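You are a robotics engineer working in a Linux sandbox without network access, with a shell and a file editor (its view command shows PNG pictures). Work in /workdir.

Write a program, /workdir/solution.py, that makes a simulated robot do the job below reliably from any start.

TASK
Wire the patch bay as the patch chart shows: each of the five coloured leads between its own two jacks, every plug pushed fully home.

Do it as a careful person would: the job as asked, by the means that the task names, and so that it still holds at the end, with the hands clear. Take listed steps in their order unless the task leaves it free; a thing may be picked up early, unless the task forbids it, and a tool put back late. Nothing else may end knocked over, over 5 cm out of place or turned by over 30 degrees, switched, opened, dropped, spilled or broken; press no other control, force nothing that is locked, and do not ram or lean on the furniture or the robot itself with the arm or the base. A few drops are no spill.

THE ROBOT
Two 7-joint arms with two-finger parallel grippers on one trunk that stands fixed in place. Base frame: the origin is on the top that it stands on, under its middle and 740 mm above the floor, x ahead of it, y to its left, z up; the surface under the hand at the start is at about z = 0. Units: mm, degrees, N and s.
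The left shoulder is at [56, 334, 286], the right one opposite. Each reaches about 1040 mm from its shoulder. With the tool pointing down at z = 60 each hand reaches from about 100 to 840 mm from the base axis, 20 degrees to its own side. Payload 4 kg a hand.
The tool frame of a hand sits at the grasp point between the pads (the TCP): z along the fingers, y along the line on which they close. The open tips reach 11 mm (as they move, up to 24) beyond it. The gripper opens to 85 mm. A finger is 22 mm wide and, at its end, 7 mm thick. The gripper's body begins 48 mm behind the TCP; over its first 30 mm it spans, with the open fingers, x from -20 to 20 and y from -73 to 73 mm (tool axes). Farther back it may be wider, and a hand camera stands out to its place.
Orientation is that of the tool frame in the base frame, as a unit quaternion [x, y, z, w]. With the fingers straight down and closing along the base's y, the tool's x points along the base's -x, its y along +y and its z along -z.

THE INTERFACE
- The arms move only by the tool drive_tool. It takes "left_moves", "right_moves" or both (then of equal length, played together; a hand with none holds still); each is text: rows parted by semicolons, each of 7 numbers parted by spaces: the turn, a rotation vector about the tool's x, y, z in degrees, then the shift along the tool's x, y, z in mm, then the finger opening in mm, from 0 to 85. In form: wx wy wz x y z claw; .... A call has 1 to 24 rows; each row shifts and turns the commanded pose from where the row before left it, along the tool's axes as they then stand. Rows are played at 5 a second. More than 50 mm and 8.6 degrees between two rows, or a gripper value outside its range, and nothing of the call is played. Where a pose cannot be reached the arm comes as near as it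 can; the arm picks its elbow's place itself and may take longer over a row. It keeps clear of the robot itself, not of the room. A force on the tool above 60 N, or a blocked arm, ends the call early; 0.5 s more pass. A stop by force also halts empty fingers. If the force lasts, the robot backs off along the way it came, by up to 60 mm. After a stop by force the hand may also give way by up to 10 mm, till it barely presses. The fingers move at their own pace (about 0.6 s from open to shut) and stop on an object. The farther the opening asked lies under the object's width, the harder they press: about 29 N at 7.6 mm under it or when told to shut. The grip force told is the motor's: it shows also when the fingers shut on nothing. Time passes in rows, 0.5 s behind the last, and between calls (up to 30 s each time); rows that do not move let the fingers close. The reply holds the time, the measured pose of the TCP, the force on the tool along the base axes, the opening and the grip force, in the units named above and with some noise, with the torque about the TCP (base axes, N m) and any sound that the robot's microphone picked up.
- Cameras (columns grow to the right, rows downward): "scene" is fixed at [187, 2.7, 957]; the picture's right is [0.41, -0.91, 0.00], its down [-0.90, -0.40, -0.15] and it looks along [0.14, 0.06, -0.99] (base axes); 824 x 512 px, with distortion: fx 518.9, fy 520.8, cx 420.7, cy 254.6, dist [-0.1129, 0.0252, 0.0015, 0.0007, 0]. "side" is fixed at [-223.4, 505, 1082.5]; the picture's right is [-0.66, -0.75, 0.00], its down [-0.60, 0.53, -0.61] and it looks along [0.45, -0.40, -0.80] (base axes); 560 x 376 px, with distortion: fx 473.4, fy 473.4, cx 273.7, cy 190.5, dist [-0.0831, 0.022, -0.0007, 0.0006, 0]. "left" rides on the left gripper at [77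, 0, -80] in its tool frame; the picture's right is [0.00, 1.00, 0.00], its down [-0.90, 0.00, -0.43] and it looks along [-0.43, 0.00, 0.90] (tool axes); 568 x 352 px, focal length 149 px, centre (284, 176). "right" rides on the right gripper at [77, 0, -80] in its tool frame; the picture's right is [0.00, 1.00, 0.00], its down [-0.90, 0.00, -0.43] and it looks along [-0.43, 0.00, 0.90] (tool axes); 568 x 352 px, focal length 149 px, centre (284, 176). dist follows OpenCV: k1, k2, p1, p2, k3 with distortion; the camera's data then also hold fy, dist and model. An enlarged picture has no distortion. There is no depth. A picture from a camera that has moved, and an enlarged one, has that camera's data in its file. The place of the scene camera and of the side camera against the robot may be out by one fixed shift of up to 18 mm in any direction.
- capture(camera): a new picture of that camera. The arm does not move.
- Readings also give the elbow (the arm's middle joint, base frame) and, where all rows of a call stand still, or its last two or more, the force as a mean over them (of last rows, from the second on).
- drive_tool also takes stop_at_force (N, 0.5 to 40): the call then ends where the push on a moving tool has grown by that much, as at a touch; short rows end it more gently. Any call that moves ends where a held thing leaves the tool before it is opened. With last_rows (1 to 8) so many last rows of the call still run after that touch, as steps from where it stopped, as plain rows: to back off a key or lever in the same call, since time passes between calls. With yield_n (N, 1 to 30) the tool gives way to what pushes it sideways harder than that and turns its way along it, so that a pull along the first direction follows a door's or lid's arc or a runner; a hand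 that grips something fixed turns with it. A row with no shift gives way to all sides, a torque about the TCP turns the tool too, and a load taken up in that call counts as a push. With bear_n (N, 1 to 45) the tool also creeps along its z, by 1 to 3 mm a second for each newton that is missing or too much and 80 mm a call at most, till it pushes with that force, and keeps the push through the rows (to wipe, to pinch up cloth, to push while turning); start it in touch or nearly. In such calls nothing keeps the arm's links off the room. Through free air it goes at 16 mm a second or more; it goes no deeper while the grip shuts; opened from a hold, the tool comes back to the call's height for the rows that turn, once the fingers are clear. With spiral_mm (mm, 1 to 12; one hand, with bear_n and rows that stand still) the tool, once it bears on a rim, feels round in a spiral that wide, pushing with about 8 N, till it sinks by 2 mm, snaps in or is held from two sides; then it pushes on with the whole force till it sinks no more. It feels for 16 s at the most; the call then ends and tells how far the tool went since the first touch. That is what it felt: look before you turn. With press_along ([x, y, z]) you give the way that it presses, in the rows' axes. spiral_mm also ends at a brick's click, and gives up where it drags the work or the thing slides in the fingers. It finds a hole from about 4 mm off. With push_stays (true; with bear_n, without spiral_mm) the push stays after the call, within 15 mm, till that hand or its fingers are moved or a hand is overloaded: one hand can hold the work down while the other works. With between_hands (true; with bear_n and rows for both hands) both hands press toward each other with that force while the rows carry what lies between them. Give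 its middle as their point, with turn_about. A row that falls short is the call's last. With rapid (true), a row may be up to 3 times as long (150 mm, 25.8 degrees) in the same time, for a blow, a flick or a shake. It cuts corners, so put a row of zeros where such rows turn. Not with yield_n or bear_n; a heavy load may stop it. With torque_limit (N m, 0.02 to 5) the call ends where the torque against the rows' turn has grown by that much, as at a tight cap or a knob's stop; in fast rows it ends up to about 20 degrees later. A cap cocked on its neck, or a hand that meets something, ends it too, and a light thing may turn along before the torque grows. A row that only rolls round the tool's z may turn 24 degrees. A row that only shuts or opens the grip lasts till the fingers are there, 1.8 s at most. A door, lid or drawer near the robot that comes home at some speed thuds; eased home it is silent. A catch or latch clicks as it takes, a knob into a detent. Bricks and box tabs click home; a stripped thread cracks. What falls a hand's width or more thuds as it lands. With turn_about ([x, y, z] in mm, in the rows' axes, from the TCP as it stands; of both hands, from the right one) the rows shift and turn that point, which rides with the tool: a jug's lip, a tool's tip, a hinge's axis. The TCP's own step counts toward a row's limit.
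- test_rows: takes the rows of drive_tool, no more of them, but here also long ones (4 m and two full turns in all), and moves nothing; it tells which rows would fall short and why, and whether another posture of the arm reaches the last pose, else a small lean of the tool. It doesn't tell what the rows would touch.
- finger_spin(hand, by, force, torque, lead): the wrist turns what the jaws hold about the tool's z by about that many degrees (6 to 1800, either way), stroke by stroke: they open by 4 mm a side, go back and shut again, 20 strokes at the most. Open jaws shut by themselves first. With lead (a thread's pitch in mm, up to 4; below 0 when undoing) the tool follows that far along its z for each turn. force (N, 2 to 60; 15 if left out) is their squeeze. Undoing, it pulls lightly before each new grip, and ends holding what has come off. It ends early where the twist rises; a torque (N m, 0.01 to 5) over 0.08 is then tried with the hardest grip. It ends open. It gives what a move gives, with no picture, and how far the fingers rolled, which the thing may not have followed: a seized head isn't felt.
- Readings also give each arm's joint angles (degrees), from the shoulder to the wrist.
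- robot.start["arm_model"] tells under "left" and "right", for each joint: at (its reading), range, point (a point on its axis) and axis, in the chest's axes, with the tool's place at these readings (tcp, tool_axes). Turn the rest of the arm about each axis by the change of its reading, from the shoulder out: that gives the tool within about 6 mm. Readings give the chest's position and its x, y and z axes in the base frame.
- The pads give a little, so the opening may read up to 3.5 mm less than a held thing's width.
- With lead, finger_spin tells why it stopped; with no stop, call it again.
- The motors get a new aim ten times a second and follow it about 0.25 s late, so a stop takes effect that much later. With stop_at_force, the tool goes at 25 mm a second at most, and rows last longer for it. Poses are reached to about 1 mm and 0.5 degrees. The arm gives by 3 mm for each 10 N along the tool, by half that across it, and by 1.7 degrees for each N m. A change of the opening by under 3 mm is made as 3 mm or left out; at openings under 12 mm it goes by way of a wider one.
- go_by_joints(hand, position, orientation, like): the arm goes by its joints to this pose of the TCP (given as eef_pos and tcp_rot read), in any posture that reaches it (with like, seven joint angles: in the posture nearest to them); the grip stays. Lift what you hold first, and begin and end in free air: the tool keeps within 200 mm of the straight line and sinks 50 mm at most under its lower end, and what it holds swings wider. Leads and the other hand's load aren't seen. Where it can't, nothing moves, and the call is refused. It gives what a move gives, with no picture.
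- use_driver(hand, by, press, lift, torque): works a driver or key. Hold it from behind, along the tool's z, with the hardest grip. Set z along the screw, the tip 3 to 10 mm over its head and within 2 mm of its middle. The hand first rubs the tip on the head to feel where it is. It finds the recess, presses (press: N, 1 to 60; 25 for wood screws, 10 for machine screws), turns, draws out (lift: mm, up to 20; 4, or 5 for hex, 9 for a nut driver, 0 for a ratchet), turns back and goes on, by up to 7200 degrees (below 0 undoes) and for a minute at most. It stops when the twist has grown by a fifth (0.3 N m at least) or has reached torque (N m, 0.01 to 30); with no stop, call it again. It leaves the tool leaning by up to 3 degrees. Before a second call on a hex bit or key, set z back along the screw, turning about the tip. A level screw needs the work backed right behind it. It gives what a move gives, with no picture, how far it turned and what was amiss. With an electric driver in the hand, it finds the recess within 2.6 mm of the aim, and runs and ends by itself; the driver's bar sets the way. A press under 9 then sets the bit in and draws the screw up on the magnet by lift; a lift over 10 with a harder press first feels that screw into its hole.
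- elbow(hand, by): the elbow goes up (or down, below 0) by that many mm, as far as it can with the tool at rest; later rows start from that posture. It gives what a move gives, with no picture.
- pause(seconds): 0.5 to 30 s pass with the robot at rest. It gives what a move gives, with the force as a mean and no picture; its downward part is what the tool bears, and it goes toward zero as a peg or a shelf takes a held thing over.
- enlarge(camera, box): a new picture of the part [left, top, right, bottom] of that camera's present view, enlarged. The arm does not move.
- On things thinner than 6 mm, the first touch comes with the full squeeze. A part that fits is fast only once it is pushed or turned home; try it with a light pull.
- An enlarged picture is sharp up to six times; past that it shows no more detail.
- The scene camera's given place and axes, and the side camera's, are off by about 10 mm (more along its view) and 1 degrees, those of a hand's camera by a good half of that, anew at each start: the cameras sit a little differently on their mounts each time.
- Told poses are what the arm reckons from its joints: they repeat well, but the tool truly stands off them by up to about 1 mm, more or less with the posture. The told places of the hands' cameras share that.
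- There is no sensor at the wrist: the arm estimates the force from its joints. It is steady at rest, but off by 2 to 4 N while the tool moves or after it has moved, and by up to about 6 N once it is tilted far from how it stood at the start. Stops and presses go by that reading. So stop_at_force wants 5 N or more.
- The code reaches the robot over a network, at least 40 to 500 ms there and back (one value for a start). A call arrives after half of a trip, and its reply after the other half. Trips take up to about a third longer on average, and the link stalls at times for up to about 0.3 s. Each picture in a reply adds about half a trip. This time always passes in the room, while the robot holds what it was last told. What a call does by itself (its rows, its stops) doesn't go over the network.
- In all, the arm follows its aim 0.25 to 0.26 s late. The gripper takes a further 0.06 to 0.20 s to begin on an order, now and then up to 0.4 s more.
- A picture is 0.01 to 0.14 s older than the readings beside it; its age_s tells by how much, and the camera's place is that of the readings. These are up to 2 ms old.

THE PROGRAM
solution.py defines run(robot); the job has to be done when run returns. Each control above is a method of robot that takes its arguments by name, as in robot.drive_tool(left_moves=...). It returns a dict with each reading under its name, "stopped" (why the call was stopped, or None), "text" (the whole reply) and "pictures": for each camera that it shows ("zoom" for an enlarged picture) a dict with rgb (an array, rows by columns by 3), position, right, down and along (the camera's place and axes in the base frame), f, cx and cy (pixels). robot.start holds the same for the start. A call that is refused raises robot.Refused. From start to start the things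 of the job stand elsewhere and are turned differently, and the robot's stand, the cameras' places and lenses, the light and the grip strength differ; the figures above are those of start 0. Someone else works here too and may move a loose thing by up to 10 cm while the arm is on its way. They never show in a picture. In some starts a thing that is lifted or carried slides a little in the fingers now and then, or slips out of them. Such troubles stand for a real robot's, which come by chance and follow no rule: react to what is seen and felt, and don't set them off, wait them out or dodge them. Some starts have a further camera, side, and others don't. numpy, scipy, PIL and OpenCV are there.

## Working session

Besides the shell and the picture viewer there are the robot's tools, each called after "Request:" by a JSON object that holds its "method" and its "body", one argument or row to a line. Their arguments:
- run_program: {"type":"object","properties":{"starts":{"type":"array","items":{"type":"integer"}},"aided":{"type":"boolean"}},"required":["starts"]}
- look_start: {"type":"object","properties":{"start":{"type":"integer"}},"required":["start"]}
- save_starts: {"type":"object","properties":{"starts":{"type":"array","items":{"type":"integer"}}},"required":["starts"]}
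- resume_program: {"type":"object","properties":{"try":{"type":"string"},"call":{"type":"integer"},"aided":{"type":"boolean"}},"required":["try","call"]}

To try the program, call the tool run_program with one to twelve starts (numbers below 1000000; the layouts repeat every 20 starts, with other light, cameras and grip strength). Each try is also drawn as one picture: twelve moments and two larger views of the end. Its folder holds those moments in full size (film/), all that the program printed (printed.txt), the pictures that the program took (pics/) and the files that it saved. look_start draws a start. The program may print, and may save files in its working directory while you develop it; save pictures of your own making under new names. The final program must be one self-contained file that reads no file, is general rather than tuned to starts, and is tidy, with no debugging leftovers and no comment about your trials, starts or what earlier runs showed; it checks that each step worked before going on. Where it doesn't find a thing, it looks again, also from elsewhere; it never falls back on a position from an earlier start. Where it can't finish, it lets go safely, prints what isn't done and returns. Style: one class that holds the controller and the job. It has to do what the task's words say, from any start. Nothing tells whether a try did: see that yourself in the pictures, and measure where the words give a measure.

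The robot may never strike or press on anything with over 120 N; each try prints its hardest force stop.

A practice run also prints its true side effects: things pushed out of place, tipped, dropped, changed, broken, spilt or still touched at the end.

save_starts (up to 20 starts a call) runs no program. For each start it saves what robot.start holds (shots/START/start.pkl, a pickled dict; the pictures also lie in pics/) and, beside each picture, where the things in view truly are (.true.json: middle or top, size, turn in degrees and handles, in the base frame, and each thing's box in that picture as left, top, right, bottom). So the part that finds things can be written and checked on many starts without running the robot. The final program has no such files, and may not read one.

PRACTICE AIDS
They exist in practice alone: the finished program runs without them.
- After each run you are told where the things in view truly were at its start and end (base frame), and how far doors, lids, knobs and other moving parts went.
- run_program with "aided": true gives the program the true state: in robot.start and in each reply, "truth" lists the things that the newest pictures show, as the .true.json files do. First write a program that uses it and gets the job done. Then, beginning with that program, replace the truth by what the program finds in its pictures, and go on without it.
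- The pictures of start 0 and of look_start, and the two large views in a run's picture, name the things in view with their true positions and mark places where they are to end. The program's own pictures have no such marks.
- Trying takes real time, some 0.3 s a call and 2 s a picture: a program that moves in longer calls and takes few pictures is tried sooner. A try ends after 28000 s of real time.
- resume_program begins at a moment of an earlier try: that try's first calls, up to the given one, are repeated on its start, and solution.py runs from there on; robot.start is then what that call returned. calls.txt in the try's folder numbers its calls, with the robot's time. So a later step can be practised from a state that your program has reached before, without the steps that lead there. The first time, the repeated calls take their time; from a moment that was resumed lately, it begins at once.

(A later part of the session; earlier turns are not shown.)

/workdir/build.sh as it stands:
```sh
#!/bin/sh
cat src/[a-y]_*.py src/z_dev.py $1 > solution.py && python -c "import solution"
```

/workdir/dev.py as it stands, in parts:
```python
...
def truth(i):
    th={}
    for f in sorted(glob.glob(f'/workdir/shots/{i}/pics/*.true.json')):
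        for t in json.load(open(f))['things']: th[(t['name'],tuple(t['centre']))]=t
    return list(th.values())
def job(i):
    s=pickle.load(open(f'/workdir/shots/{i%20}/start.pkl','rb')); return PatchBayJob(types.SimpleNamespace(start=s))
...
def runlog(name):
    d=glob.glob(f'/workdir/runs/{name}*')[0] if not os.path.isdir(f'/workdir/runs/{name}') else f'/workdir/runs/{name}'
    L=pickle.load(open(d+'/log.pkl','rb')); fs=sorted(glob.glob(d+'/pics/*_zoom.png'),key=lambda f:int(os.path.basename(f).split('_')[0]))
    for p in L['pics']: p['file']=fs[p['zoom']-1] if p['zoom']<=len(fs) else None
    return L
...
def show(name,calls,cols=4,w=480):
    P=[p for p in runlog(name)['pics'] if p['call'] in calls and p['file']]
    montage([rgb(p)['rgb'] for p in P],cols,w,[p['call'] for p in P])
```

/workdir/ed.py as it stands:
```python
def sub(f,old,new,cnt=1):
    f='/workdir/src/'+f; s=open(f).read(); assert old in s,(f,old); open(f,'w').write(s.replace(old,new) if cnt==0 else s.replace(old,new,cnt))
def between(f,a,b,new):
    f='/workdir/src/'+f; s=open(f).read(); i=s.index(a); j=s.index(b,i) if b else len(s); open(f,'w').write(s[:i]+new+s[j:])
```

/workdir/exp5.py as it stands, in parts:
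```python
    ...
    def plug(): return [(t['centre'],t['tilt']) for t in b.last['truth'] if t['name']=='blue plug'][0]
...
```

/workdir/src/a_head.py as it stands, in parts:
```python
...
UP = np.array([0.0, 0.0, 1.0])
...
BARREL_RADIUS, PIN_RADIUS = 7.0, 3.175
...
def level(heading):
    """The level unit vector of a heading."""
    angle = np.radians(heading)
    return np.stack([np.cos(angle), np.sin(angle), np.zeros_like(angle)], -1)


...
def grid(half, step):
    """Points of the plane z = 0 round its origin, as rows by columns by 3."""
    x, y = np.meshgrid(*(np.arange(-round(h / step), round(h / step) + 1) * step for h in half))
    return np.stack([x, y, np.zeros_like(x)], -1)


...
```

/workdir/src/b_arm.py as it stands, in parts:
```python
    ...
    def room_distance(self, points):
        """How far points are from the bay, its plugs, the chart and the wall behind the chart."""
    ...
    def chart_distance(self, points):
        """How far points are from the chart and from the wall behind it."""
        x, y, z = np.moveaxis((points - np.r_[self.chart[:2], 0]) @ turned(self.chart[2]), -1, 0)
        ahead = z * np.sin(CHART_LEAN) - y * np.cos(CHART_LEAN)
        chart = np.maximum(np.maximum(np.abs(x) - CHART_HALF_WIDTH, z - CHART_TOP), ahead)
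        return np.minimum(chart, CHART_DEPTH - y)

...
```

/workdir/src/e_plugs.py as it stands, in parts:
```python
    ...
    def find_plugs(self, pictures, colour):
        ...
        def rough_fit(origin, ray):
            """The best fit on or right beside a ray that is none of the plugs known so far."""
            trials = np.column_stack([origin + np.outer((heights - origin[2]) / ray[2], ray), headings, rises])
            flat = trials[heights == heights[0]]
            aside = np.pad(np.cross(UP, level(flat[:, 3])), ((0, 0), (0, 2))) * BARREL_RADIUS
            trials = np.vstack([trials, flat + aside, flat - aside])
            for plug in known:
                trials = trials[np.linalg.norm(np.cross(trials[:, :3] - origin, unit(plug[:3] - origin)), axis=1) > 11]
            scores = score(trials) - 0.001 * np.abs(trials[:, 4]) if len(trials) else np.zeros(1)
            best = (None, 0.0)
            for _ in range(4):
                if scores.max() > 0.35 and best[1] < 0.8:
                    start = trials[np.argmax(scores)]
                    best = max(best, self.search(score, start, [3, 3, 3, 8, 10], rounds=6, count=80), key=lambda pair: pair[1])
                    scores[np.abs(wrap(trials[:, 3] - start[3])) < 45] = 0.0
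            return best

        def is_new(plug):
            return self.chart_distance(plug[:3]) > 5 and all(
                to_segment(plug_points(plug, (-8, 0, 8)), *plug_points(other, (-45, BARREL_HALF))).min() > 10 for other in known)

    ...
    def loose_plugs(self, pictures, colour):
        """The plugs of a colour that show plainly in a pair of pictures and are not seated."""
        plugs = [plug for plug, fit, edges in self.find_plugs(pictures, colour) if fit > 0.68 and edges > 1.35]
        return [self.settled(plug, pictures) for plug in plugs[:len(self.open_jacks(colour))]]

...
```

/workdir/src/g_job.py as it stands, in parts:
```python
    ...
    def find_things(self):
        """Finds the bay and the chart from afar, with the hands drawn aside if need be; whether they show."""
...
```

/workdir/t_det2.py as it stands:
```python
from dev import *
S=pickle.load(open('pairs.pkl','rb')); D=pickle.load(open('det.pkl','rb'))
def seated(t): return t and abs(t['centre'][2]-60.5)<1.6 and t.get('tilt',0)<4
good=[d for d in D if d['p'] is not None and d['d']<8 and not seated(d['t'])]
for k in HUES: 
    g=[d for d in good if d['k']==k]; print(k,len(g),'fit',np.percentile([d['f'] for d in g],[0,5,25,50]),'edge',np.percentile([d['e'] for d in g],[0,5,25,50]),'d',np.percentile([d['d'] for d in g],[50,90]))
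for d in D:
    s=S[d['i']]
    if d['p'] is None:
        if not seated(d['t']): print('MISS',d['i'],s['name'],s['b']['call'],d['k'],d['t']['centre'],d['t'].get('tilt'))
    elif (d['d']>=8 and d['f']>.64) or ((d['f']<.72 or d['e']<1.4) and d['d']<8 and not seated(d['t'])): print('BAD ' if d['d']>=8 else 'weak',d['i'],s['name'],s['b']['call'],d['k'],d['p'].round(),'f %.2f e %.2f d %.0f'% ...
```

View /workdir/v/a.png

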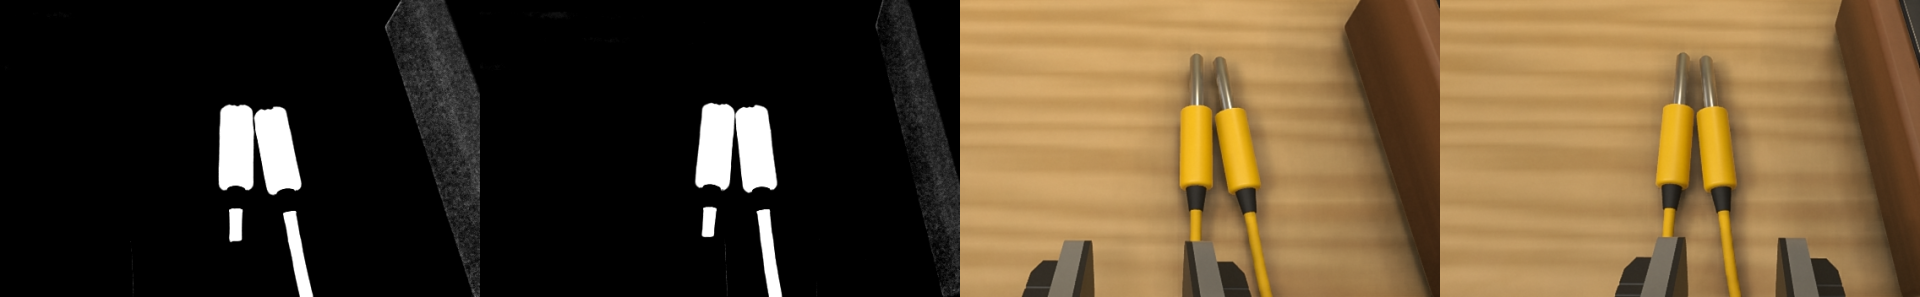

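```bash
cd /workdir && python - <<'E'
from ed import *
sub('e_plugs.py','''            flat = trials[heights == heights[0]]
            aside = np.pad(np.cross(UP, level(flat[:, 3])), ((0, 0), (0, 2))) * BARREL_RADIUS
            trials = np.vstack([trials, flat + aside, flat - aside])
''','''            flat = trials[(heights == heights[0]) & (rises == 0)]
            trials = np.vstack([trials, *(flat + [x, y, 0, 0, 0] for x, y, _ in grid((12, 12), 4).reshape(-1, 3))])
''')
sub('e_plugs.py','''return self.chart_distance(plug[:3]) > 5 and all(''','''return self.room_distance(plug[:3]) > -2 and all(''')
E
export OMP_NUM_THREADS=1 OPENBLAS_NUM_THREADS=1 && time python t_det.py && python t_det2.py | cut -c1-200 | awk 'NR<=5 || /MISS/ || (/BAD/ && $0 ~ /e 1\.[3-9]/) || /weak/'
```

```text
time 4.179203201984537
green 54 fit [0.35 0.8  0.97 1.02] edge [0.73 1.29 1.45 1.52] d [2.06 3.61]
blue 31 fit [0.73 0.75 0.89 0.99] edge [1.34 1.58 1.64 1.74] d [2.44 3.39]
white 75 fit [0.54 0.68 0.89 0.99] edge [0.93 1.16 1.64 1.9 ] d [2.09 3.48]
red 42 fit [0.59 0.74 1.05 1.07] edge [0.78 1.03 1.55 1.64] d [1.91 3.35]
yellow 70 fit [0.55 0.73 0.89 0.95] edge [0.85 1.33 1.5  1.72] d [1.98 3.93]
weak 3 011_start0 72 yellow [141. -94.   8. 219.   0.] f 0.83 e 1.22 d 1 
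weak 11 011_start0 176 white [160.  60.   6. 225.   1.] f 0.71 e 1.10 d 1 
weak 13 011_start0 200 white [192.  43.   8.  64.  -2.] f 0.61 e 1.39 d 1 
BAD  14 011_start0 205 white [ 198. -105.   50.  220.  -61.] f 0.67 e 1.68 d 115 
BAD  15 011_start0 210 white [206. -99.  43.  35. -53.] f 0.75 e 1.63 d 126 
weak 16 011_start0 215 white [191.  42.  14.  60.  -3.] f 0.54 e 1.19 d 7 
weak 16 011_start0 215 yellow [ 86. -56.  10. 196.  -0.] f 0.68 e 1.49 d 1 
weak 28 011_start0 336 yellow [ 86. -19.   8. 187.  -4.] f 0.55 e 1.37 d 2 
MISS 28 011_start0 336 yellow [74.0, -52.0, 7.0] 90
BAD  33 011_start3 64 blue [ 143. -240.    4.  169.    1.] f 0.73 e 1.61 d 8 
MISS 33 011_start3 64 blue [144.0, -191.0, 7.0] 90
MISS 33 011_start3 64 yellow [248.0, -136.0, 7.0] 90
weak 34 011_start3 117 white [215. 218.   8. 181.  -7.] f 0.69 e 1.31 d 1 
weak 39 011_start3 158 white [210. 258.   4. 184.  -1.] f 0.65 e 0.93 d 3 
weak 41 011_start3 176 white [210. 258.   4. 186.   0.] f 0.70 e 1.09 d 3 
weak 43 011_start3 194 white [209. 258.   5. 188.   3.] f 0.63 e 1.06 d 1 
weak 49 011_start3 282 red [260. 298.   4. 186.   1.] f 0.59 e 1.01 d 3 
weak 56 011_start3 374 green [363.  62.   5.  44.   4.] f 0.97 e 1.34 d 2 
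weak 56 011_start3 374 yellow [ 257. -176.    6.  180.   -5.] f 0.99 e 1.40 d 3 
weak 57 011_start3 380 white [295. 250.   9. 166.   7.] f 0.72 e 1.34 d 2 
weak 57 011_start3 380 red [261. 296.   8. 190.   4.] f 0.73 e 0.78 d 3 
weak 60 011_start3 417 yellow [ 259. -138.    5.  178.   -3.] f 0.75 e 0.85 d 3 
BAD  61 014_start0 38 white [ 279.  -72.   74.  303. -105.] f 0.65 e 1.54 d 231 
weak 62 014_start0 43 green [439.   3.   5. 271.  -4.] f 0.63 e 0.73 d 5 
MISS 65 014_start0 77 yellow [161.0, -132.0, 7.0] 90
MISS 70 014_start0 280 blue [387.0, 113.0, 24.0] 54
weak 76 014_start0 503 yellow [ 167. -120.    5.  217.   -3.] f 0.90 e 1.29 d 6 
weak 85 014_start3 51 green [410.  11.   4. 257.  -1.] f 0.70 e 1.20 d 4 
weak 86 014_start3 56 green [410.  15.   7. 264.  -5.] f 0.35 e 0.96 d 4 
MISS 90 014_start3 97 yellow [248.0, -136.0, 7.0] 90
MISS 91 014_start3 108 yellow [248.0, -136.0, 7.0] 90
MISS 92 014_start3 114 blue [144.0, -191.0, 7.0] 90
MISS 92 014_start3 114 yellow [248.0, -136.0, 7.0] 90
MISS 92 014_start3 114 yellow [246.0, -175.0, 7.0] 90
weak 94 014_start3 156 blue [ 279. -104.   39.  262.  -59.] f 0.73 e 1.34 d 3 
BAD  94 014_start3 156 white [213.  17.  78. 332. -96.] f 0.65 e 1.31 d 209 
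weak 96 014_start3 218 red [260. 297.   5. 185.  -3.] f 0.68 e 0.99 d 3 
weak 97 014_start3 246 yellow [ 258. -154.    6.  182.   -8.] f 0.70 e 1.17 d 5 
weak 107 014_start3 452 yellow [ 256. -177.    5.  176.    4.] f 0.98 e 1.40 d 2 
real	4m10.147s
user	7m39.319s
sys	0m12.268s
```

```bash
cd /workdir && python - <<'E'
from ed import *
sub('e_plugs.py','if fit > 0.68 and edges > 1.35]','if fit > 0.68 and fit + edges > 2.03]')
E
./build.sh && cat > t_ft.py <<'E'
from dev import *
from multiprocessing import Pool
cv2.setNumThreads(1)
def work(i):
    J=job(i); t0=time.time(); ok=J.find_things(); T=truth(i); b=[t for t in T if t['name']=='patch bay'][0]
    return i,ok,J.bay.round().tolist(),(J.bay-[*b['centre'][:2],b['yaw']]).round().tolist(),J.chart.round().tolist(),round(time.time()-t0,1),'side' in J.robot.start['pictures']
with Pool(2) as P:
    for r in P.map(work,range(20)): print(*r)
E
OMP_NUM_THREADS=1 OPENBLAS_NUM_THREADS=1 python t_ft.py
```

```text
multiprocessing.pool.RemoteTraceback: 
"""
Traceback (most recent call last):
  File "/workdir/t_ft.py", line 5, in work
    J=job(i); t0=time.time(); ok=J.find_things(); T=truth(i); b=[t for t in T if t['name']=='patch bay'][0]
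                                                                ~~~~~~~~~~~~~~~~~~~~~~~~~~~~~~~~~~~~~~~~^^^
IndexError: list index out of range
"""

The above exception was the direct cause of the following exception:

Traceback (most recent call last):
  File "/workdir/t_ft.py", line 8, in <module>
    for r in P.map(work,range(20)): print(*r)
             ~~~~~^^^^^^^^^^^^^^^^
IndexError: list index out of range
```

```bash
cd /workdir && sed -i "s/b=\[t for t in T if t\['name'\]=='patch bay'\]\[0\]/b=([t for t in T if t['name']=='patch bay']+[{'centre':[0,0],'yaw':0}])[0]/" t_ft.py && OMP_NUM_THREADS=1 OPENBLAS_NUM_THREADS=1 python t_ft.py
```

```text
0 True [302.0, 44.0, -90.0] [302.0, 44.0, -90.0] [528.0, -17.0, -90.0] 11.3 True
1 True [373.0, 257.0, -130.0] [373.0, 257.0, -130.0] [505.0, 33.0, -134.0] 6.6 True
2 True [372.0, 262.0, -134.0] [-1.0, -10.0, 0.0] [543.0, 72.0, -139.0] 7.2 True
3 True [231.0, 34.0, -83.0] [231.0, 34.0, -83.0] [496.0, 63.0, -93.0] 8.4 True
4 True [250.0, 51.0, -98.0] [250.0, 51.0, -98.0] [492.0, 73.0, -90.0] 7.4 True
5 True [412.0, 344.0, -132.0] [-3.0, 2.0, -0.0] [579.0, 159.0, -135.0] 9.6 True
6 True [311.0, 39.0, -89.0] [311.0, 39.0, -89.0] [514.0, 138.0, -88.0] 5.5 True
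7 True [384.0, 231.0, -140.0] [384.0, 231.0, -140.0] [469.0, 29.0, -136.0] 5.8 True
8 True [376.0, 245.0, -140.0] [376.0, 245.0, -140.0] [455.0, 35.0, -132.0] 5.9 True
9 True [244.0, 34.0, -90.0] [244.0, 34.0, -90.0] [498.0, -64.0, -90.0] 6.2 True
10 True [298.0, 44.0, -86.0] [-14.0, 6.0, 0.0] [470.0, 109.0, -91.0] 5.7 True
11 True [406.0, 344.0, -136.0] [406.0, 344.0, -136.0] [538.0, 136.0, -133.0] 5.7 True
12 True [265.0, 38.0, -88.0] [265.0, 38.0, -88.0] [506.0, -21.0, -95.0] 5.9 True
13 True [380.0, 240.0, -131.0] [-3.0, -3.0, 0.0] [568.0, 133.0, -137.0] 5.8 True
14 True [236.0, 44.0, -83.0] [236.0, 44.0, -83.0] [491.0, -11.0, -92.0] 5.6 True
15 True [358.0, 276.0, -125.0] [358.0, 276.0, -125.0] [547.0, 76.0, -135.0] 6.0 True
16 True [269.0, 26.0, -88.0] [269.0, 26.0, -88.0] [496.0, 99.0, -90.0] 5.9 True
17 True [263.0, 102.0, -89.0] [263.0, 102.0, -89.0] [450.0, 154.0, -89.0] 6.0 True
18 True [280.0, 50.0, -104.0] [280.0, 50.0, -104.0] [538.0, -10.0, -92.0] 5.8 True
19 True [270.0, 39.0, -90.0] [270.0, 39.0, -90.0] [482.0, -4.0, -94.0] 5.7 True
```

Request:
{"method": "run_program", "body": {
  "starts": [21,24],
  "aided": true
}}

```text
start 21: the program ran to its end; ended at 1099 s after 400 calls; force stops 0; side effects: none; picture: runs/016_start21/film.png
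truly, at the start (base frame, mm): red patch lead middle [521.0, 441.0, 3.0]; red plug middle [476.0, 532.0, 7.0], turned -172.0 degrees; red plug middle [437.0, 526.0, 7.0], turned -172.0 degrees; yellow patch lead middle [305.0, 82.0, 3.0]; yellow plug middle [218.0, 167.0, 7.0], turned -125.0 degrees; yellow plug middle [195.0, 135.0, 7.0], turned -125.0 degrees; blue patch lead middle [218.0, 52.0, 3.0]; blue plug middle [122.0, 127.0, 7.0], turned -118.0 degrees; blue plug middle [103.0, 91.0, 7.0], turned -118.0 degrees; green patch lead middle [533.0, 133.0, 3.0]; green plug middle [428.0, 69.0, 7.0], turned -49.0 degrees; green plug middle [455.0, 39.0, 7.0], turned -49.0 degrees; white patch lead middle [544.0, 294.0, 3.0]; white plug middle [524.0, 414.0, 7.0], turned -161.0 degrees; white plug middle [486.0, 401.0, 7.0], turned -159.0 degrees; patch chart middle [574.0, -30.0, 133.0], turned -134.0 degrees
truly, at the end (base frame, mm): red patch lead middle [521.0, 275.0, 104.0]; red plug middle [456.0, 313.0, 60.0], turned -174.0 degrees; red plug middle [525.0, 328.0, 8.0], turned -165.0 degrees; yellow patch lead middle [307.0, 83.0, 3.0]; yellow plug middle [231.0, 182.0, 7.0], turned -135.0 degrees; yellow plug middle [195.0, 135.0, 7.0], turned -126.0 degrees; blue patch lead middle [319.0, 297.0, 97.0]; blue plug middle [223.0, 198.0, 20.0], turned -52.0 degrees; blue plug middle [406.0, 253.0, 60.0], turned 38.0 degrees; green patch lead middle [324.0, 269.0, 97.0]; green plug middle [380.0, 223.0, 60.0], turned -42.0 degrees; green plug middle [369.0, 284.0, 60.0], turned 113.0 degrees; white patch lead middle [442.0, 219.0, 162.0]; white plug middle [431.0, 283.0, 60.0], turned -161.0 degrees; white plug middle [414.0, 188.0, 37.0], turned -121.0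 degrees; patch chart middle [574.0, -30.0, 133.0], turned -134.0 degrees
 r[-242,-121,7,-130,0] y[206,-51,7,-84,0] y[148,-54,7,-95,-1]
[305 t837 r1279]  take left jack 11 cost 0.6 angle 45.0 roll 30.0 head -150>-130 top 270  
[310 t856 r1296]   TAKE FAILED 23.4 [] None
[315 t865 r1310] survey left [35.1 72.8] True w[24,72,48,-15,-86] r[-270,-93,7,-131,1] r[-241,-120,7,-130,0] y[207,-52,7,-85,0] y[149,-55,7,-95,-1]
[315 t865 r1310] PLACE white
[315 t865 r1311]  NO PLAN [array([415.5, 189.4,  48.4, 214.6, -86.4])]
[315 t865 r1311] PLACE red
[315 t865 r1313]  take left jack 0 cost 3.2 angle 55.0 roll 0.0 head 99>95 top 270  
[332 t911 r1380]   push [-0.1 12.   0. ] 0 [-0.7 -0.  -0.1 -0.2  0.8] 1.61 tilt 1.0 true 1 dcentre [-0.4  0.3 -0.5]
[340 t923 r1400] survey left [-203.3  -81.5] True r[-145,73,9,-153,-6] y[207,-53,7,-85,0] y[149,-56,7,-95,-1]
[340 t923 r1400] PLACE red
[340 t923 r1401]  NO PLAN [array([524.4, 318. ,   8.8,  77.4,  -5.8])]
[340 t923 r1401] PLACE red
[345 t935 r1422] survey left [-0.4  0. ] True b[132,-82,24,12,-28] w[23,75,47,68,-76] y[207,-51,8,-82,-2]
[350 t948 r1443] survey left [ 38.5 129.6] True w[23,71,48,179,-100] y[206,-52,7,-84,0]
[355 t962 r1465] survey left [   0.6 -150.3] True b[133,-82,24,11,-28] w[23,80,49,-104,-119] y[208,-52,7,-84,0]
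[360 t974 r1485] survey left [-189.7  108.3] True b[133,-83,24,11,-28] w[23,78,49,-104,-119] r[-143,70,8,-156,3] y[208,-53,7,-84,0]
[360 t974 r1487]  NO PLAN [array([523. , 318.1,   7.9,  74.2,   2.8])]
[360 t974 r1487] PLACE red
[365 t990 r1515] survey left [-1.2  1.6] True y[207,-51,7,-84,0]
[370 t1007 r1539] survey left [ 37.6 131.1] True y[206,-50,7,-84,0]
[375 t1022 r1560] survey left [  -0.4 -148.5] True b[133,-81,24,-169,-152] y[207,-51,8,-85,2]
[380 t1034 r1584] survey left [-190.6  109.7] True b[133,-82,24,-168,-152] r[-144,70,9,-156,6] y[207,-51,8,-84,2]
[380 t1034 r1586]  NO PLAN [array([523.4, 318.4,   8.9,  73.7,   6.3])]
[380 t1034 r1586] PLACE red
[385 t1055 r1611] survey left [-0.5  1.5] True b[132,-81,24,12,-29] y[204,-50,8,-87,-4]
[390 t1066 r1627] survey left [ 38.6 131.5] True b[131,-81,24,13,-29] r[-144,70,9,-154,-7] y[204,-50,8,-87,-4]
[390 t1066 r1628]  NO PLAN [array([521.5, 318.2,   9.1,  76.2,  -6.8])]
[390 t1066 r1628] PLACE red
[395 t1079 r1656] survey left [0.9 0.4] True b[132,-82,24,12,-28] y[207,-51,8,-82,-2]
[400 t1099 r1682] survey left [ 40. 130.] True b[132,-81,24,12,-28] r[-144,70,9,-154,-7] y[207,-50,8,-81,-2]
[400 t1099 r1683]  NO PLAN [array([521.4, 318.3,   9.1,  76.2,  -6.9])]
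DEV CAP
[400 t1099 r1683] END seated 5 places 21

start 24: the program ran to its end; ended at 924 s after 415 calls; force stops 0; side effects: none; picture: runs/016_start24/film.png
truly, at the start (base frame, mm): red patch lead middle [295.0, 377.0, 2.0]; red plug middle [177.0, 345.0, 7.0], turned -64.0 degrees; red plug middle [194.0, 309.0, 7.0], turned -64.0 degrees; yellow patch lead middle [356.0, -155.0, 3.0]; yellow plug middle [235.0, -141.0, 7.0], turned -87.0 degrees; yellow plug middle [237.0, -181.0, 7.0], turned -87.0 degrees; blue patch lead middle [398.0, -231.0, 3.0]; blue plug middle [277.0, -216.0, 7.0], turned -88.0 degrees; blue plug middle [279.0, -256.0, 7.0], turned -88.0 degrees; green patch lead middle [372.0, 120.0, 3.0]; green plug middle [394.0, -1.0, 7.0], turned 25.0 degrees; green plug middle [430.0, 16.0, 7.0], turned 25.0 degrees; white patch lead middle [434.0, 251.0, 3.0]; white plug middle [333.0, 267.0, 7.0], turned -75.0 degrees; white plug middle [343.0, 228.0, 7.0], turned -75.0 degrees; patch chart middle [572.0, 73.0, 133.0], turned -90.0 degrees
truly, at the end (base frame, mm): red patch lead middle [279.0, 33.0, 112.0]; red plug middle [285.0, 142.0, 60.0], turned 116.0 degrees; red plug middle [215.0, -5.0, 60.0], turned 155.0 degrees; yellow patch lead middle [217.0, 48.0, 134.0]; yellow plug middle [238.0, 149.0, 60.0], turned 120.0 degrees; yellow plug middle [257.0, -50.0, 60.0], turned 93.0 degrees; blue patch lead middle [302.0, 60.0, 77.0]; blue plug middle [232.0, 111.0, 60.0], turned -95.0 degrees; blue plug middle [344.0, 161.0, 8.0], turned -36.0 degrees; green patch lead middle [202.0, 18.0, 117.0]; green plug middle [226.0, 72.0, 60.0], turned 55.0 degrees; green plug middle [268.0, 27.0, 60.0],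 turned 22.0 degrees; white patch lead middle [216.0, 13.0, 115.0]; white plug middle [279.0, 104.0, 60.0], turned 139.0 degrees; white plug middle [209.0, -44.0, 60.0], turned 109.0 degrees; patch bay middle [247.0, 49.0, 27.0], turned -98.0 degrees
.33 tilt 0.3 true 1 dcentre [-0.5  1.2  0.7]
[260 t616 r972] survey left [-210.7  -46.6] True b[-69,78,10,167,-10] r[-160,-48,30,166,-37] y[185,27,8,-70,-4] y[224,35,8,-71,-4]
[260 t616 r972] PLACE red
[260 t616 r975]  take left jack 10 cost 6.3 angle 35.0 roll 0.0 head 67>36 top 270  
[277 t655 r1052]   push [-0.1 14.   0. ] 10 [-0.1  0.2  0.5 -1.4  1. ] 1.30 tilt 1.9 true 2 dcentre [-1.8  0.8  1. ]
[279 t660 r1064] PLACE yellow
[279 t660 r1066]  take left jack 5 cost 3.2 angle 45.0 roll 0.0 head -170>6 top 270  
[298 t699 r1137]   push [ 0.2 12.3  0. ] 5 [-0.9  0.7 -0.  -0.   0.3] 1.34 tilt 0.3 true 1 dcentre [-0.3  1.7  0.6]
[305 t708 r1156] survey left [167.4  28.2] True b[-70,75,10,167,-10] y[170,-49,10,30,-10]
[305 t708 r1156] PLACE yellow
[305 t708 r1158]  take left jack 6 cost 5.4 angle 66.0 roll 12.0 head -71>66 top 257  
[323 t742 r1213]   push [-0.6 10.   0. ] 6 [-2.6 -0.1  3.5  1.4 -0.5] 1.19 tilt 1.2 true 3 dcentre [-0.9  0.1  2.6]
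[337 t775 r1253] inspect 3:0/0.50 8:0/0.71 7:0/0.73 1:0/0.44 11:-1/0.45 0:0/0.77 10:2/0.40 5:0/0.62 6:0/0.83  
[337 t775 r1253] PLACE blue
[337 t775 r1255]  NO PLAN [array([333.8, 104. ,  10.2, 427.7,  -9.6])]
[337 t775 r1255] PLACE blue
[342 t786 r1267] survey left [-0.8  0.2] True 
[348 t796 r1281] survey left [ 40.4 128.8] True b[-115,77,8,166,-4]
[348 t796 r1283]  NO PLAN [array([342.5, 150. ,   8.2,  67.3,  -3.7])]
[348 t796 r1283] PLACE blue
[353 t807 r1295] survey left [-0.8  1.1] True 
[358 t813 r1306] survey left [ 39.7 129.9] True b[-115,77,8,166,-3]
[358 t813 r1307]  NO PLAN [array([342.6, 150. ,   8. ,  67.4,  -3.3])]
[358 t813 r1307] PLACE blue
[363 t822 r1317] survey left [-1.2  0.5] True 
[368 t828 r1325] survey left [ 39.3 130. ] True b[-115,77,8,166,-4]
[368 t828 r1327]  NO PLAN [array([342.9, 149.8,   8.1,  66.9,  -3.6])]
[368 t828 r1327] PLACE blue
[374 t842 r1341] survey left [-0.2  1.8] True 
[380 t850 r1351] survey left [ 40.5 131. ] True 
[386 t859 r1362] survey left [  -0.8 -147.4] True 
[391 t869 r1373] survey left [-191.9  111.7] True b[-118,77,7,166,-1]
[391 t869 r1374]  NO PLAN [array([340.6, 150.6,   7.2,  66.4,  -0.7])]
[391 t869 r1374] PLACE blue
[396 t877 r1384] survey left [ 0.7 -1.3] True 
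[401 t882 r1391] survey left [ 41.8 127.4] True b[-116,77,8,166,-3]
[401 t882 r1392]  NO PLAN [array([343. , 150. ,   8.1,  66.8,  -3.4])]
[415 t923 r1444] inspect 3:0/0.51 8:0/0.72 7:0/0.72 1:0/0.44 11:-1/0.43 0:0/0.77 10:2/0.39 5:0/0.61 6:0/0.82  
DEV CAP
[415 t923 r1444] END seated 9 places 21
```

```bash
cd /workdir && cut -c1-200 runs/016_start21/printed.txt | head -70; echo; cut -c1-200 runs/016_start24/printed.txt | head -60
```

```text
[14 t48 r67] calib left True res [np.float64(0.1798572493899234), np.float64(0.18102917142029185), np.float64(0.2760320156795946), np.float64(0.09812674712720763), np.float64(0.539395024037694), np.fl
[34 t107 r136] calib right True res [np.float64(0.15848964556204356), np.float64(0.2230943933664804), np.float64(0.15780219531389741), np.float64(0.26920609171362625), np.float64(0.27382919925175625),
[43 t127 r167] survey right [224.7 -39. ] True g[96,160,8,-10,2] b[296,-93,7,-76,0] b[257,-101,7,-77,-1] y[206,-51,8,-84,-2] y[166,-54,8,-85,-4]
[49 t145 r195] survey right [-224.9  -40.4] True g[97,159,8,-10,2] b[297,-94,7,-76,0] b[258,-102,7,-77,-1] w[-212,18,8,-122,-3] w[-178,-2,8,-120,-4] r[-270,-94,7,-132,-1] r[-240,-120,7,-131,-1] y[206,
[54 t162 r217] survey right [ 38.2 129.2] True g[102,200,8,-9,3] g[95,161,7,-9,1] b[296,-94,7,-76,0] b[257,-102,7,-76,-1] w[-214,17,8,-122,-3] w[-180,-3,8,-120,-4] r[-271,-96,7,-132,-1] r[-241,-122,7,
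[54 t162 r217] PLACE green
[56 t180 r233]  take left jack 3 cost 2.9 angle 45.0 roll 0.0 head -139>-130 top 197 swing 
[74 t216 r298]   push [-0.6 11.8  0. ] 3 [-0.1 -1.5  1.  -0.2  0.2] 1.24 tilt 0.2 true 1 dcentre [-1.  -0.9  0.8]
[81 t228 r324] survey left [ 82.4 144.7] True g[10,126,10,31,-9] b[297,-95,7,-77,0] b[258,-103,7,-77,-1] w[-211,20,8,-122,-3] w[-177,-1,8,-120,-4] r[-269,-93,7,-132,-1] r[-240,-119,7,-132,-1] y[206,-5
[81 t228 r324] PLACE green
[81 t228 r326]  take left jack 8 cost 1.2 angle 45.0 roll -12.0 head -97>-10 top 197  
[98 t269 r394]   push [-0.5 11.8  0. ] 8 [ 0.9 -1.5  0.2  0.1  1.6] 1.51 tilt 1.9 true 1 dcentre [-0.5 -1.1 -0.7]
[100 t274 r399] PLACE blue
[100 t274 r405]  take left jack 2 cost 5.7 angle 45.0 roll 0.0 head 154>305 top 270 swing 
[119 t319 r479]   push [-0.1 13.7  0. ] 2 [ 1.5 -1.4 -0.3  4.1  0.7] 1.46 tilt 4.1 true 4 dcentre [ 0.6 -0.6 -0.7]
[128 t333 r506] survey left [106.1 -21.4] True b[144,-89,24,-31,-28] w[-214,19,7,-123,-1] w[-180,-2,7,-118,0] r[-269,-93,7,-132,-1] r[-239,-119,7,-132,-1] y[167,-54,8,-82,-3] y[207,-51,7,-84,-2]
[128 t333 r506] PLACE blue
[128 t333 r508]  take left jack 7 cost 3.7 angle 35.0 roll 48.0 head 172>110 top 270  
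[134 t357 r535]   TAKE FAILED 23.4 [] None
[139 t366 r557] survey left [144.1 -89.2] True b[152,-101,12,-18,-12] w[-213,19,7,-123,-1] w[-179,-2,7,-118,0] r[-268,-93,7,-132,-1] r[-239,-119,7,-132,-1] y[206,-51,8,-85,4] y[168,-54,9,-82,6]
[139 t366 r557] PLACE blue
[139 t366 r560]  take left jack 7 cost 8.5 angle 35.0 roll 30.0 head -155>-250 top 270 swing 
[151 t403 r629]   TAKE FAILED 22.8 [array([201.4, 202.5,  12.1, 210.9, -12.1])] None
[156 t411 r646] survey left [ 152.4 -100.9] True b[132,-82,24,12,-28] w[-213,18,7,-123,-1] w[-179,-2,7,-118,0] r[-268,-93,7,-132,-1] r[-239,-120,7,-132,-1] y[207,-51,7,-84,1] y[149,-53,8,-94,3]
[156 t411 r646] PLACE blue
[156 t411 r647]  NO PLAN [array([228. , 205.6,  24.2, 241.7, -28.2])]
[156 t411 r647] PLACE blue
[161 t428 r670] survey left [-1.  -0.1] True b[132,-81,24,11,-28] w[-179,-2,7,-118,0] w[-214,18,7,-123,-1] r[-269,-94,7,-132,-1] r[-239,-120,7,-132,-1] y[207,-50,8,-81,-4]
[161 t428 r671]  NO PLAN [array([227.6, 204.2,  24.2, 241.5, -28.1])]
[161 t428 r671] PLACE blue
[166 t443 r688] survey left [ 0.1 -0.1] True b[133,-82,24,12,-27] w[-213,18,7,-121,-1] w[-179,-2,7,-118,-1] r[-241,-120,7,-132,1] r[-271,-94,7,-133,0] y[208,-51,7,-83,-1]
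[166 t443 r689]  NO PLAN [array([227.3, 204. ,  23.7, 241.6, -27.4])]
[166 t443 r689] PLACE white
[166 t443 r690]  take left jack 1 cost 2.1 angle 55.0 roll 0.0 head 109>110 top 270  
[183 t486 r754]   push [-0.2 11.   0. ] 1 [-1.3  0.1  3.2 -0.3 -2.2] 1.51 tilt 2.4 true 3 dcentre [-0.5  0.4  0.6]
[190 t498 r774] survey left [-157.3   -0.7] True r[-241,-121,7,-132,1] r[-270,-95,7,-133,0] y[208,-53,7,-83,-1]
[190 t498 r774] PLACE white
[195 t509 r791] survey left [-0.3  0.8] True b[132,-82,25,12,-29] r[-241,-121,7,-132,1] r[-270,-94,7,-133,0] y[206,-51,8,-82,-2]
[200 t521 r812] survey left [ 38.1 129.5] True b[132,-82,25,13,-29] r[-240,-125,7,-132,1] r[-270,-98,7,-132,0] y[206,-49,8,-82,-4]
[205 t537 r833] survey left [   0.8 -149.3] True b[133,-82,24,11,-28] r[-273,-94,7,-133,-1] r[-243,-121,7,-133,0] y[207,-51,7,-83,-1]
[210 t550 r852] survey left [225.7 -39.1] True b[133,-83,25,11,-29] r[-273,-94,7,-133,-1] r[-243,-121,7,-133,0] y[207,-53,7,-85,0] y[149,-55,8,-96,-3]
[215 t561 r875] survey left [ 180.7 -167.7] True b[132,-82,25,12,-29] r[-273,-92,7,-133,-1] r[-243,-120,7,-133,0] y[206,-51,8,-85,2] y[149,-53,8,-94,3]
[220 t578 r904] survey left [-190.9  108.3] True b[132,-83,25,12,-29] r[-270,-96,7,-131,0] r[-240,-123,7,-130,-1] y[206,-52,8,-84,2] y[148,-55,8,-93,3]
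[225 t598 r932] survey left [227.7 112. ] True b[131,-83,24,9,-28] w[23,71,48,3,-79] r[-272,-93,7,-131,0] r[-242,-120,7,-130,-1] y[206,-49,9,-85,-7] y[147,-55,7,-95,-1]
[225 t598 r934]  NO PLAN [array([413.9, 189.1,  47.6, 232.8, -78.8])]
[225 t598 r934] PLACE white
[230 t616 r956] survey left [ 1.5 -0.2] True r[-271,-93,7,-131,0] r[-241,-120,7,-130,-1] y[207,-49,9,-85,-7]
[235 t624 r975] survey left [ 40.5 129.6] True r[-271,-94,7,-131,0] r[-241,-121,7,-130,-1] y[206,-49,9,-85,-7]
[240 t640 r998] survey left [   2.  -150.3] True b[133,-82,24,11,-28] r[-270,-92,7,-131,0] r[-240,-119,7,-130,-1] y[208,-50,9,-85,-7]
[245 t655 r1018] survey left [227.2 -40.8] True b[132,-83,24,12,-28] r[-270,-92,7,-131,0] r[-240,-119,7,-130,-1] y[207,-52,7,-85,1] y[149,-55,7,-95,-1]
[250 t667 r1038] survey left [ 182.3 -169. ] True b[132,-81,25,12,-29] r[-270,-92,7,-131,0] r[-240,-119,7,-130,-1] y[206,-50,7,-84,-1] y[148,-53,7,-93,1]
[255 t682 r1068] survey left [-188.5  107.5] True b[132,-83,25,13,-29] r[-270,-95,7,-131,0] r[-240,-122,7,-130,-1] y[206,-52,7,-84,-1] y[148,-55,7,-93,1]
[260 t706 r1095] survey left [230.1 110.1] True b[131,-82,26,7,-31] w[23,71,48,2,-79] r[-272,-92,7,-131,0] r[-242,-119,7,-130,-1] y[206,-52,7,-85,-1] y[147,-54,7,-96,-1]
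[260 t706 r1097]  NO PLAN [array([413.8, 189.1,  47.6, 232. , -78.8])]
[260 t706 r1097] PLACE white
[265 t723 r1117] survey left [ 1.3 -0.1] True r[-271,-92,7,-131,0] r[-241,-119,7,-130,-1] y[207,-52,7,-85,-1]
[270 t735 r1138] survey left [ 40.9 129.8] True w[24,72,47,178,-102] r[-240,-121,7,-131,1] r[-271,-93,7,-131,0] y[207,-52,7,-84,-1]
[270 t735 r1140]  NO PLAN [array([ 414.4,  188.6,   47.4,   48.4, -102.4])]
[270 t735 r1140] PLACE white
[275 t755 r1161] survey left [ 0.2 -0.2] True b[132,-81,25,13,-29] r[-240,-122,7,-131,1] r[-271,-93,7,-131,0] y[207,-52,7,-84,-1]
[280 t766 r1182] survey left [ 40.1 130. ] True b[132,-81,25,13,-29] r[-240,-121,7,-131,1] r[-271,-93,7,-131,0] y[208,-51,7,-83,-1]
[285 t786 r1204] survey left [   0.4 -150. ] True b[133,-81,24,11,-28] r[-240,-121,7,-131,1] r[-271,-93,7,-131,0] y[207,-50,8,-85,4]
[290 t798 r1219] survey left [225.5 -40.3] True b[132,-83,24,12,-29] r[-240,-121,7,-131,1] r[-271,-93,7,-131,0] y[206,-52,9,-85,-5] y[148,-55,7,-96,-2]
[295 t809 r1236] survey left [ 179.8 -171.1] True b[131,-83,25,12,-29] r[-240,-119,7,-131,1] r[-271,-90,7,-132,0] y[206,-52,7,-85,0] y[148,-54,7,-94,1]
[300 t822 r1255] survey left [-189.1  109.9] True b[131,-84,25,12,-29] r[-271,-93,7,-131,1] r[-242,-120,7,-130,0] y[205,-53,7,-85,0] y[147,-55,7,-94,1]
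[305 t837 r1277] survey left [228.4 111.6] True w[33,73,69,10,-98] r[-272,-94,7,-131,1] r[-242,-121,7,-130,0] y[206,-51,7,-84,0] y[148,-54,7,-95,-1]
[305 t837 r1279]  take left jack 11 cost 0.6 angle 45.0 roll 30.0 head -150>-130 top 270  
[310 t856 r1296]   TAKE FAILED 23.4 [] None
[315 t865 r1310] survey left [35.1 72.8] True w[24,72,48,-15,-86] r[-270,-93,7,-131,1] r[-241,-120,7,-130,0] y[207,-52,7,-85,0] y[149,-55,7,-95,-1]
[315 t865 r1310] PLACE white

[14 t48 r67] calib left True res [np.float64(0.32965971187557724), np.float64(0.10743480791055475), np.float64(0.16492977888407656), np.float64(0.278465986633681), np.float64(0.11644860442743384), np.
[30 t93 r118] calib right True res [np.float64(0.06575504806834234), np.float64(0.0666050515399338), np.float64(0.09230399649547007), np.float64(0.07309560253749936), np.float64(0.05978033965902322), 
[37 t105 r142] survey right [223.5 -40.9] True b[255,77,8,-78,3] y[226,33,7,-78,1] y[187,25,8,-78,2]
[42 t121 r161] survey right [-224.5  -38.5] True g[-1,179,7,33,-1] g[21,146,7,33,-1] b[257,78,8,-78,3] w[-194,78,8,-68,2] w[-230,63,7,-67,1] r[-287,-103,8,-55,3] r[-254,-81,7,-55,0] y[228,33,7,-78,1] 
[47 t132 r185] survey right [ 40.6 129.2] True g[-1,179,7,33,0] g[21,146,7,32,0] b[255,77,8,-76,-4] w[-194,77,8,-68,2] w[-231,61,7,-67,1] r[-287,-105,8,-55,3] r[-254,-83,7,-55,0] y[227,31,7,-79,0] y[1
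[52 t152 r208] survey right [  -0.3 -149.3] True g[20,145,8,36,-4] g[-2,176,10,40,-8] b[254,80,8,-76,-4] w[-195,78,8,-68,2] w[-231,62,7,-67,1] r[-287,-104,8,-55,3] r[-254,-82,7,-55,0] y[226,33,7,-79,0
[57 t163 r225] survey right [-0.  -0.1] True g[-2,179,8,35,-4] g[20,146,8,34,-2] b[255,78,8,-76,-4] w[-194,77,8,-68,2] w[-231,62,7,-67,1] r[-287,-105,8,-55,3] r[-254,-83,7,-55,0] y[187,25,9,-73,-7] y[
[62 t173 r253] survey right [-189.3  109.9] True g[-3,178,8,32,-5] g[21,146,8,34,-2] b[256,79,8,-76,-4] w[-230,62,9,-67,-6] w[-194,78,9,-66,-8] r[-286,-105,7,-56,1] r[-253,-83,7,-57,0] y[188,25,9,-73,
[62 t173 r253] PLACE green
[63 t196 r272]  take right jack 3 cost 2.0 angle 55.0 roll 0.0 head -67>-69 top 195  
[81 t226 r327]   push [ 0.  10.3  0. ] 3 [1.5 0.7 1.8 0.1 0.7] 1.26 tilt 0.7 true 0 dcentre [-0.2  0.8  0.7]
[88 t236 r350] survey right [ 22.5 123.9] True g[1,99,27,52,-32] b[255,79,8,-76,-4] w[-231,61,9,-67,-6] w[-195,77,9,-66,-8] r[-287,-106,7,-56,1] r[-254,-84,7,-57,0] y[187,25,9,-73,-7] y[226,32,7,-79,0
[88 t236 r350] PLACE green
[88 t236 r352]  take right jack 8 cost 1.2 angle 45.0 roll 0.0 head -47>21 top 197 swing 
[106 t277 r417]   push [-0.3  9.9  0. ] 8 [ 1.8 -0.1  1.6  1.1 -0.6] 1.18 tilt 1.2 true 0 dcentre [-0.5 -0.5  0.5]
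[108 t281 r421] PLACE blue
[108 t281 r423]  take right jack 7 cost 1.8 angle 55.0 roll 0.0 head -174>-189 top 270 swing 
[126 t321 r486]   push [-0.3 10.4  0. ] 7 [ 1.  -0.3  1.2  0.7  1.2] 1.43 tilt 1.7 true 1 dcentre [-0.1  1.   1. ]
[135 t335 r508] survey right [69.4  3.5] True w[-231,62,9,-67,-6] w[-195,77,9,-66,-8] r[-288,-105,7,-56,1] r[-255,-83,7,-57,0] y[186,25,9,-71,-6] y[225,33,9,-72,-6]
[135 t335 r508] PLACE blue
[140 t346 r523] survey right [0.5 0.3] True w[-231,62,9,-67,-6] w[-195,78,9,-66,-8] r[-287,-105,7,-56,1] r[-254,-83,7,-57,0] y[187,25,8,-71,-2] y[225,32,9,-79,5]
[145 t355 r539] survey right [ 40.7 129.4] True b[-68,77,13,167,-13] w[-231,61,9,-67,-6] w[-194,77,9,-66,-8] r[-287,-106,7,-57,1] r[-254,-83,7,-57,0] y[187,24,7,-75,0] y[225,31,9,-79,5]
[145 t355 r540]  NO PLAN [array([333.3, 105.3,  12.8,  68.8, -12.9])]
[145 t355 r540] PLACE blue
[150 t368 r556] survey right [-0.   0.9] True w[-231,62,9,-67,-6] w[-195,78,9,-66,-8] r[-287,-105,7,-56,1] r[-254,-83,7,-57,0] y[187,25,9,-70,-5] y[225,32,9,-78,5]
[155 t377 r576] survey right [ 40.  129.9] True b[-67,76,13,169,-13] w[-231,61,9,-67,-6] w[-194,77,9,-66,-8] r[-287,-106,7,-56,1] r[-254,-84,7,-57,0] y[227,32,8,-73,-2] y[187,26,9,-71,-5]
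[155 t377 r577]  NO PLAN [array([333.5, 105.2,  12.9,  70. , -13.1])]
[155 t377 r577] PLACE blue
[160 t394 r596] survey right [-0.3  1. ] True w[-231,62,9,-67,-6] w[-195,78,9,-66,-8] r[-287,-105,7,-56,1] r[-254,-83,7,-57,0] y[187,25,8,-70,-4] y[226,33,8,-73,-2]
[165 t406 r612] survey right [ 40.3 130.8] True b[-67,77,12,168,-12] w[-194,78,7,-66,1] w[-231,62,7,-67,0] r[-287,-105,7,-56,1] r[-254,-83,7,-57,0] y[187,25,8,-70,-4] y[227,33,8,-73,-2]
[165 t406 r613]  NO PLAN [array([333.4, 105.5,  12.3,  69.4, -12.3])]
[165 t406 r613] PLACE blue
[170 t416 r628] survey right [-0.4  0.2] True w[-231,62,8,-66,2] w[-194,78,7,-66,1] r[-287,-105,7,-56,1] r[-254,-83,7,-57,0] y[187,25,8,-71,-4] y[227,33,8,-72,-4]
[175 t427 r643] survey right [ 39.7 129.6] True b[-68,77,13,168,-13] w[-193,78,8,-64,5] w[-230,62,8,-64,3] r[-287,-106,7,-56,1] r[-254,-83,7,-57,0] y[188,25,8,-71,-4] y[227,32,8,-72,-4]
[175 t427 r644]  NO PLAN [array([333.6, 105.3,  12.6,  69.3, -12.6])]
[175 t427 r644] PLACE blue
[180 t438 r663] survey right [-0.2  1. ] True w[-194,79,8,-64,5] w[-230,63,8,-64,3] r[-253,-81,8,-54,4] r[-287,-105,7,-56,1] y[187,26,8,-71,-4] y[226,33,8,-72,-4]
[185 t453 r682] survey right [ 40.4 129.9] True b[-67,77,12,168,-13] w[-194,78,8,-65,2] w[-230,62,7,-66,2] r[-252,-81,8,-54,4] r[-287,-105,7,-57,1] y[188,24,8,-71,-4] y[227,32,8,-72,-4]
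[185 t453 r683]  NO PLAN [array([333.5, 105.4,  12.5,  69.8, -12.5])]
[185 t453 r683] PLACE white
[187 t471 r698]  take left jack 1 cost 4.9 angle 66.0 roll 0.0 head -164>52 top 270 swing 
[205 t507 r757]   push [-0.4 12.6  0. ] 1 [-0.7  0.2  1.4  2.   0.7] 1.31 tilt 2.1 true 2 dcentre [-0.6  0.4  0.4]
[212 t518 r775] survey left [-170.3   67.6] True b[-68,77,10,167,-10] w[-117,-40,64,-179,-14] r[-254,-83,7,-55,0] r[-287,-105,8,-57,-2] y[187,26,8,-70,-4] y[226,34,8,-71,-4]
[212 t518 r775] PLACE white
[212 t518 r776]  take left jack 11 cost 2.1 angle 45.0 roll 0.0 head 82>-9 top 270 swing 
[231 t560 r866]   push [ 0.2 12.5  0. ] 11 [-0.2  0.6  1.5  6.5  0.2] 1.45 tilt 6.4 true 7 dcentre [-0.1  1.1 -0. ]
[233 t564 r877] PLACE red
[233 t564 r882]  take left jack 0 cost 5.3 angle 45.0 roll 0.0 head -156>-339 top 270 swing 
[252 t606 r954]   push [ 0.3 15.4  0. ] 0 [-1.   0.1  0.9 -0.  -0.2] 1.33 tilt 0.3 true 1 dcentre [-0.5  1.2  0.7]
[260 t616 r972] survey left [-210.7  -46.6] True b[-69,78,10,167,-10] r[-160,-48,30,166,-37] y[185,27,8,-70,-4] y[224,35,8,-71,-4]
[260 t616 r972] PLACE red
[260 t616 r975]  take left jack 10 cost 6.3 angle 35.0 roll 0.0 head 67>36 top 270  
[277 t655 r1052]   push [-0.1 14.   0. ] 10 [-0.1  0.2  0.5 -1.4  1. ] 1.30 tilt 1.9 true 2 dcentre [-1.8  0.8  1. ]
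[279 t660 r1064] PLACE yellow
[279 t660 r1066]  take left jack 5 cost 3.2 angle 45.0 roll 0.0 head -170>6 top 270  
[298 t699 r1137]   push [ 0.2 12.3  0. ] 5 [-0.9  0.7 -0.  -0.   0.3] 1.34 tilt 0.3 true 1 dcentre [-0.3  1.7  0.6]
[305 t708 r1156] survey left [167.4  28.2] True b[-70,75,10,167,-10] y[170,-49,10,30,-10]
[305 t708 r1156] PLACE yellow
[305 t708 r1158]  take left jack 6 cost 5.4 angle 66.0 roll 12.0 head -71>66 top 257  
[323 t742 r1213]   push [-0.6 10.   0. ] 6 [-2.6 -0.1  3.5  1.4 -0.5] 1.19 tilt 1.2 true 3 dcentre [-0.9  0.1  2.6]
```

View /workdir/runs/016_start21/film.png

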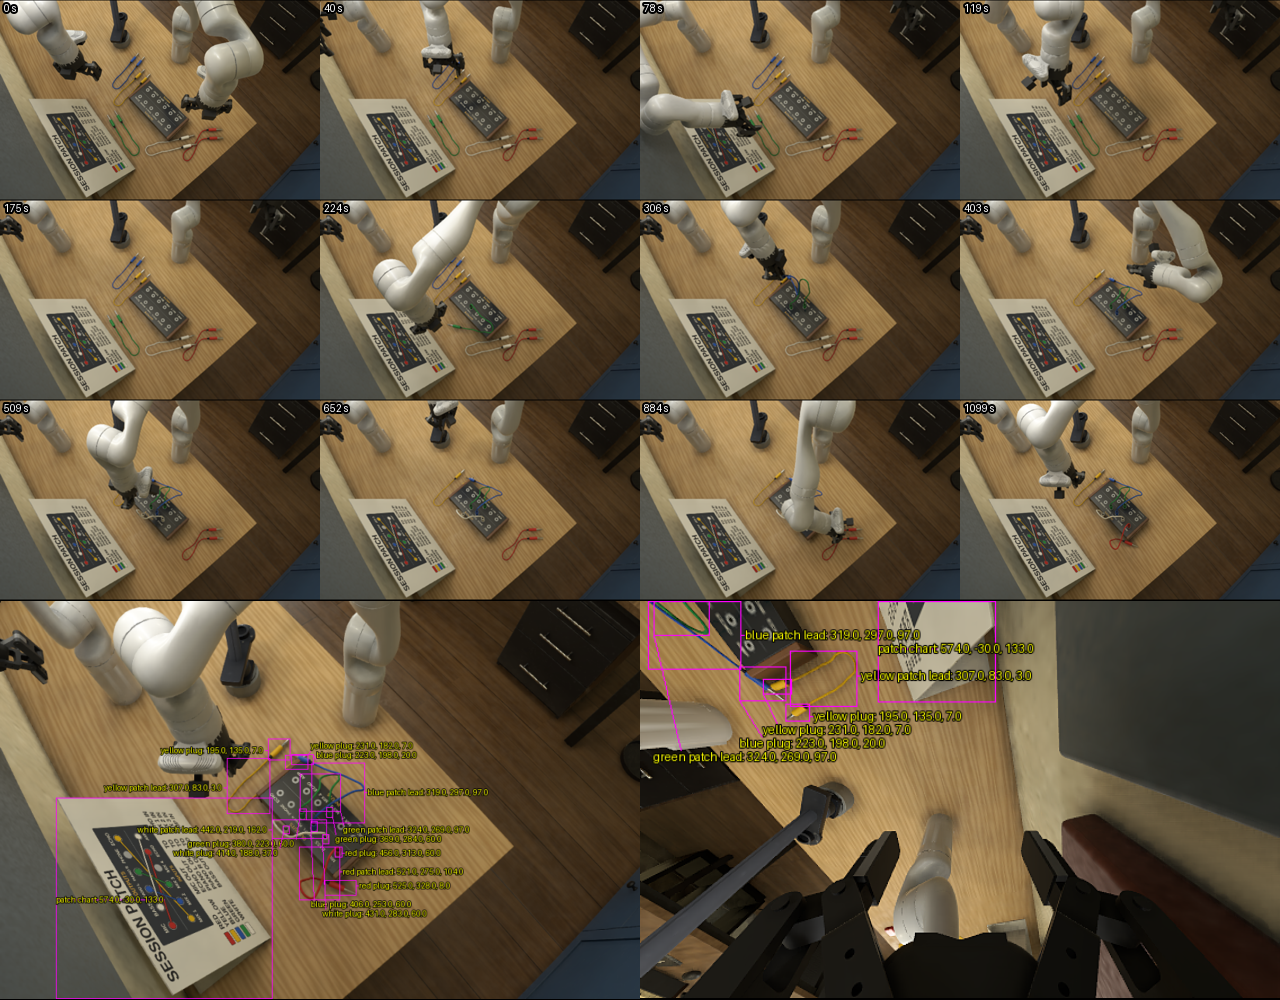

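```bash
cd /workdir && python - <<'E'
from dev import *
P=[p for p in runlog('016_start21')['pics'] if p['file']]
print([p['call'] for p in P if 100<p['call']<192])
show('016_start21',[126,128,131,133,134,139,144,146,156,188,190,225],4,480)
E
```

```text
[105, 107, 114, 115, 126, 128, 132, 134, 137, 139, 143, 145, 146, 154, 156, 159, 161, 164, 166, 170, 172, 178, 179, 188, 190]
```

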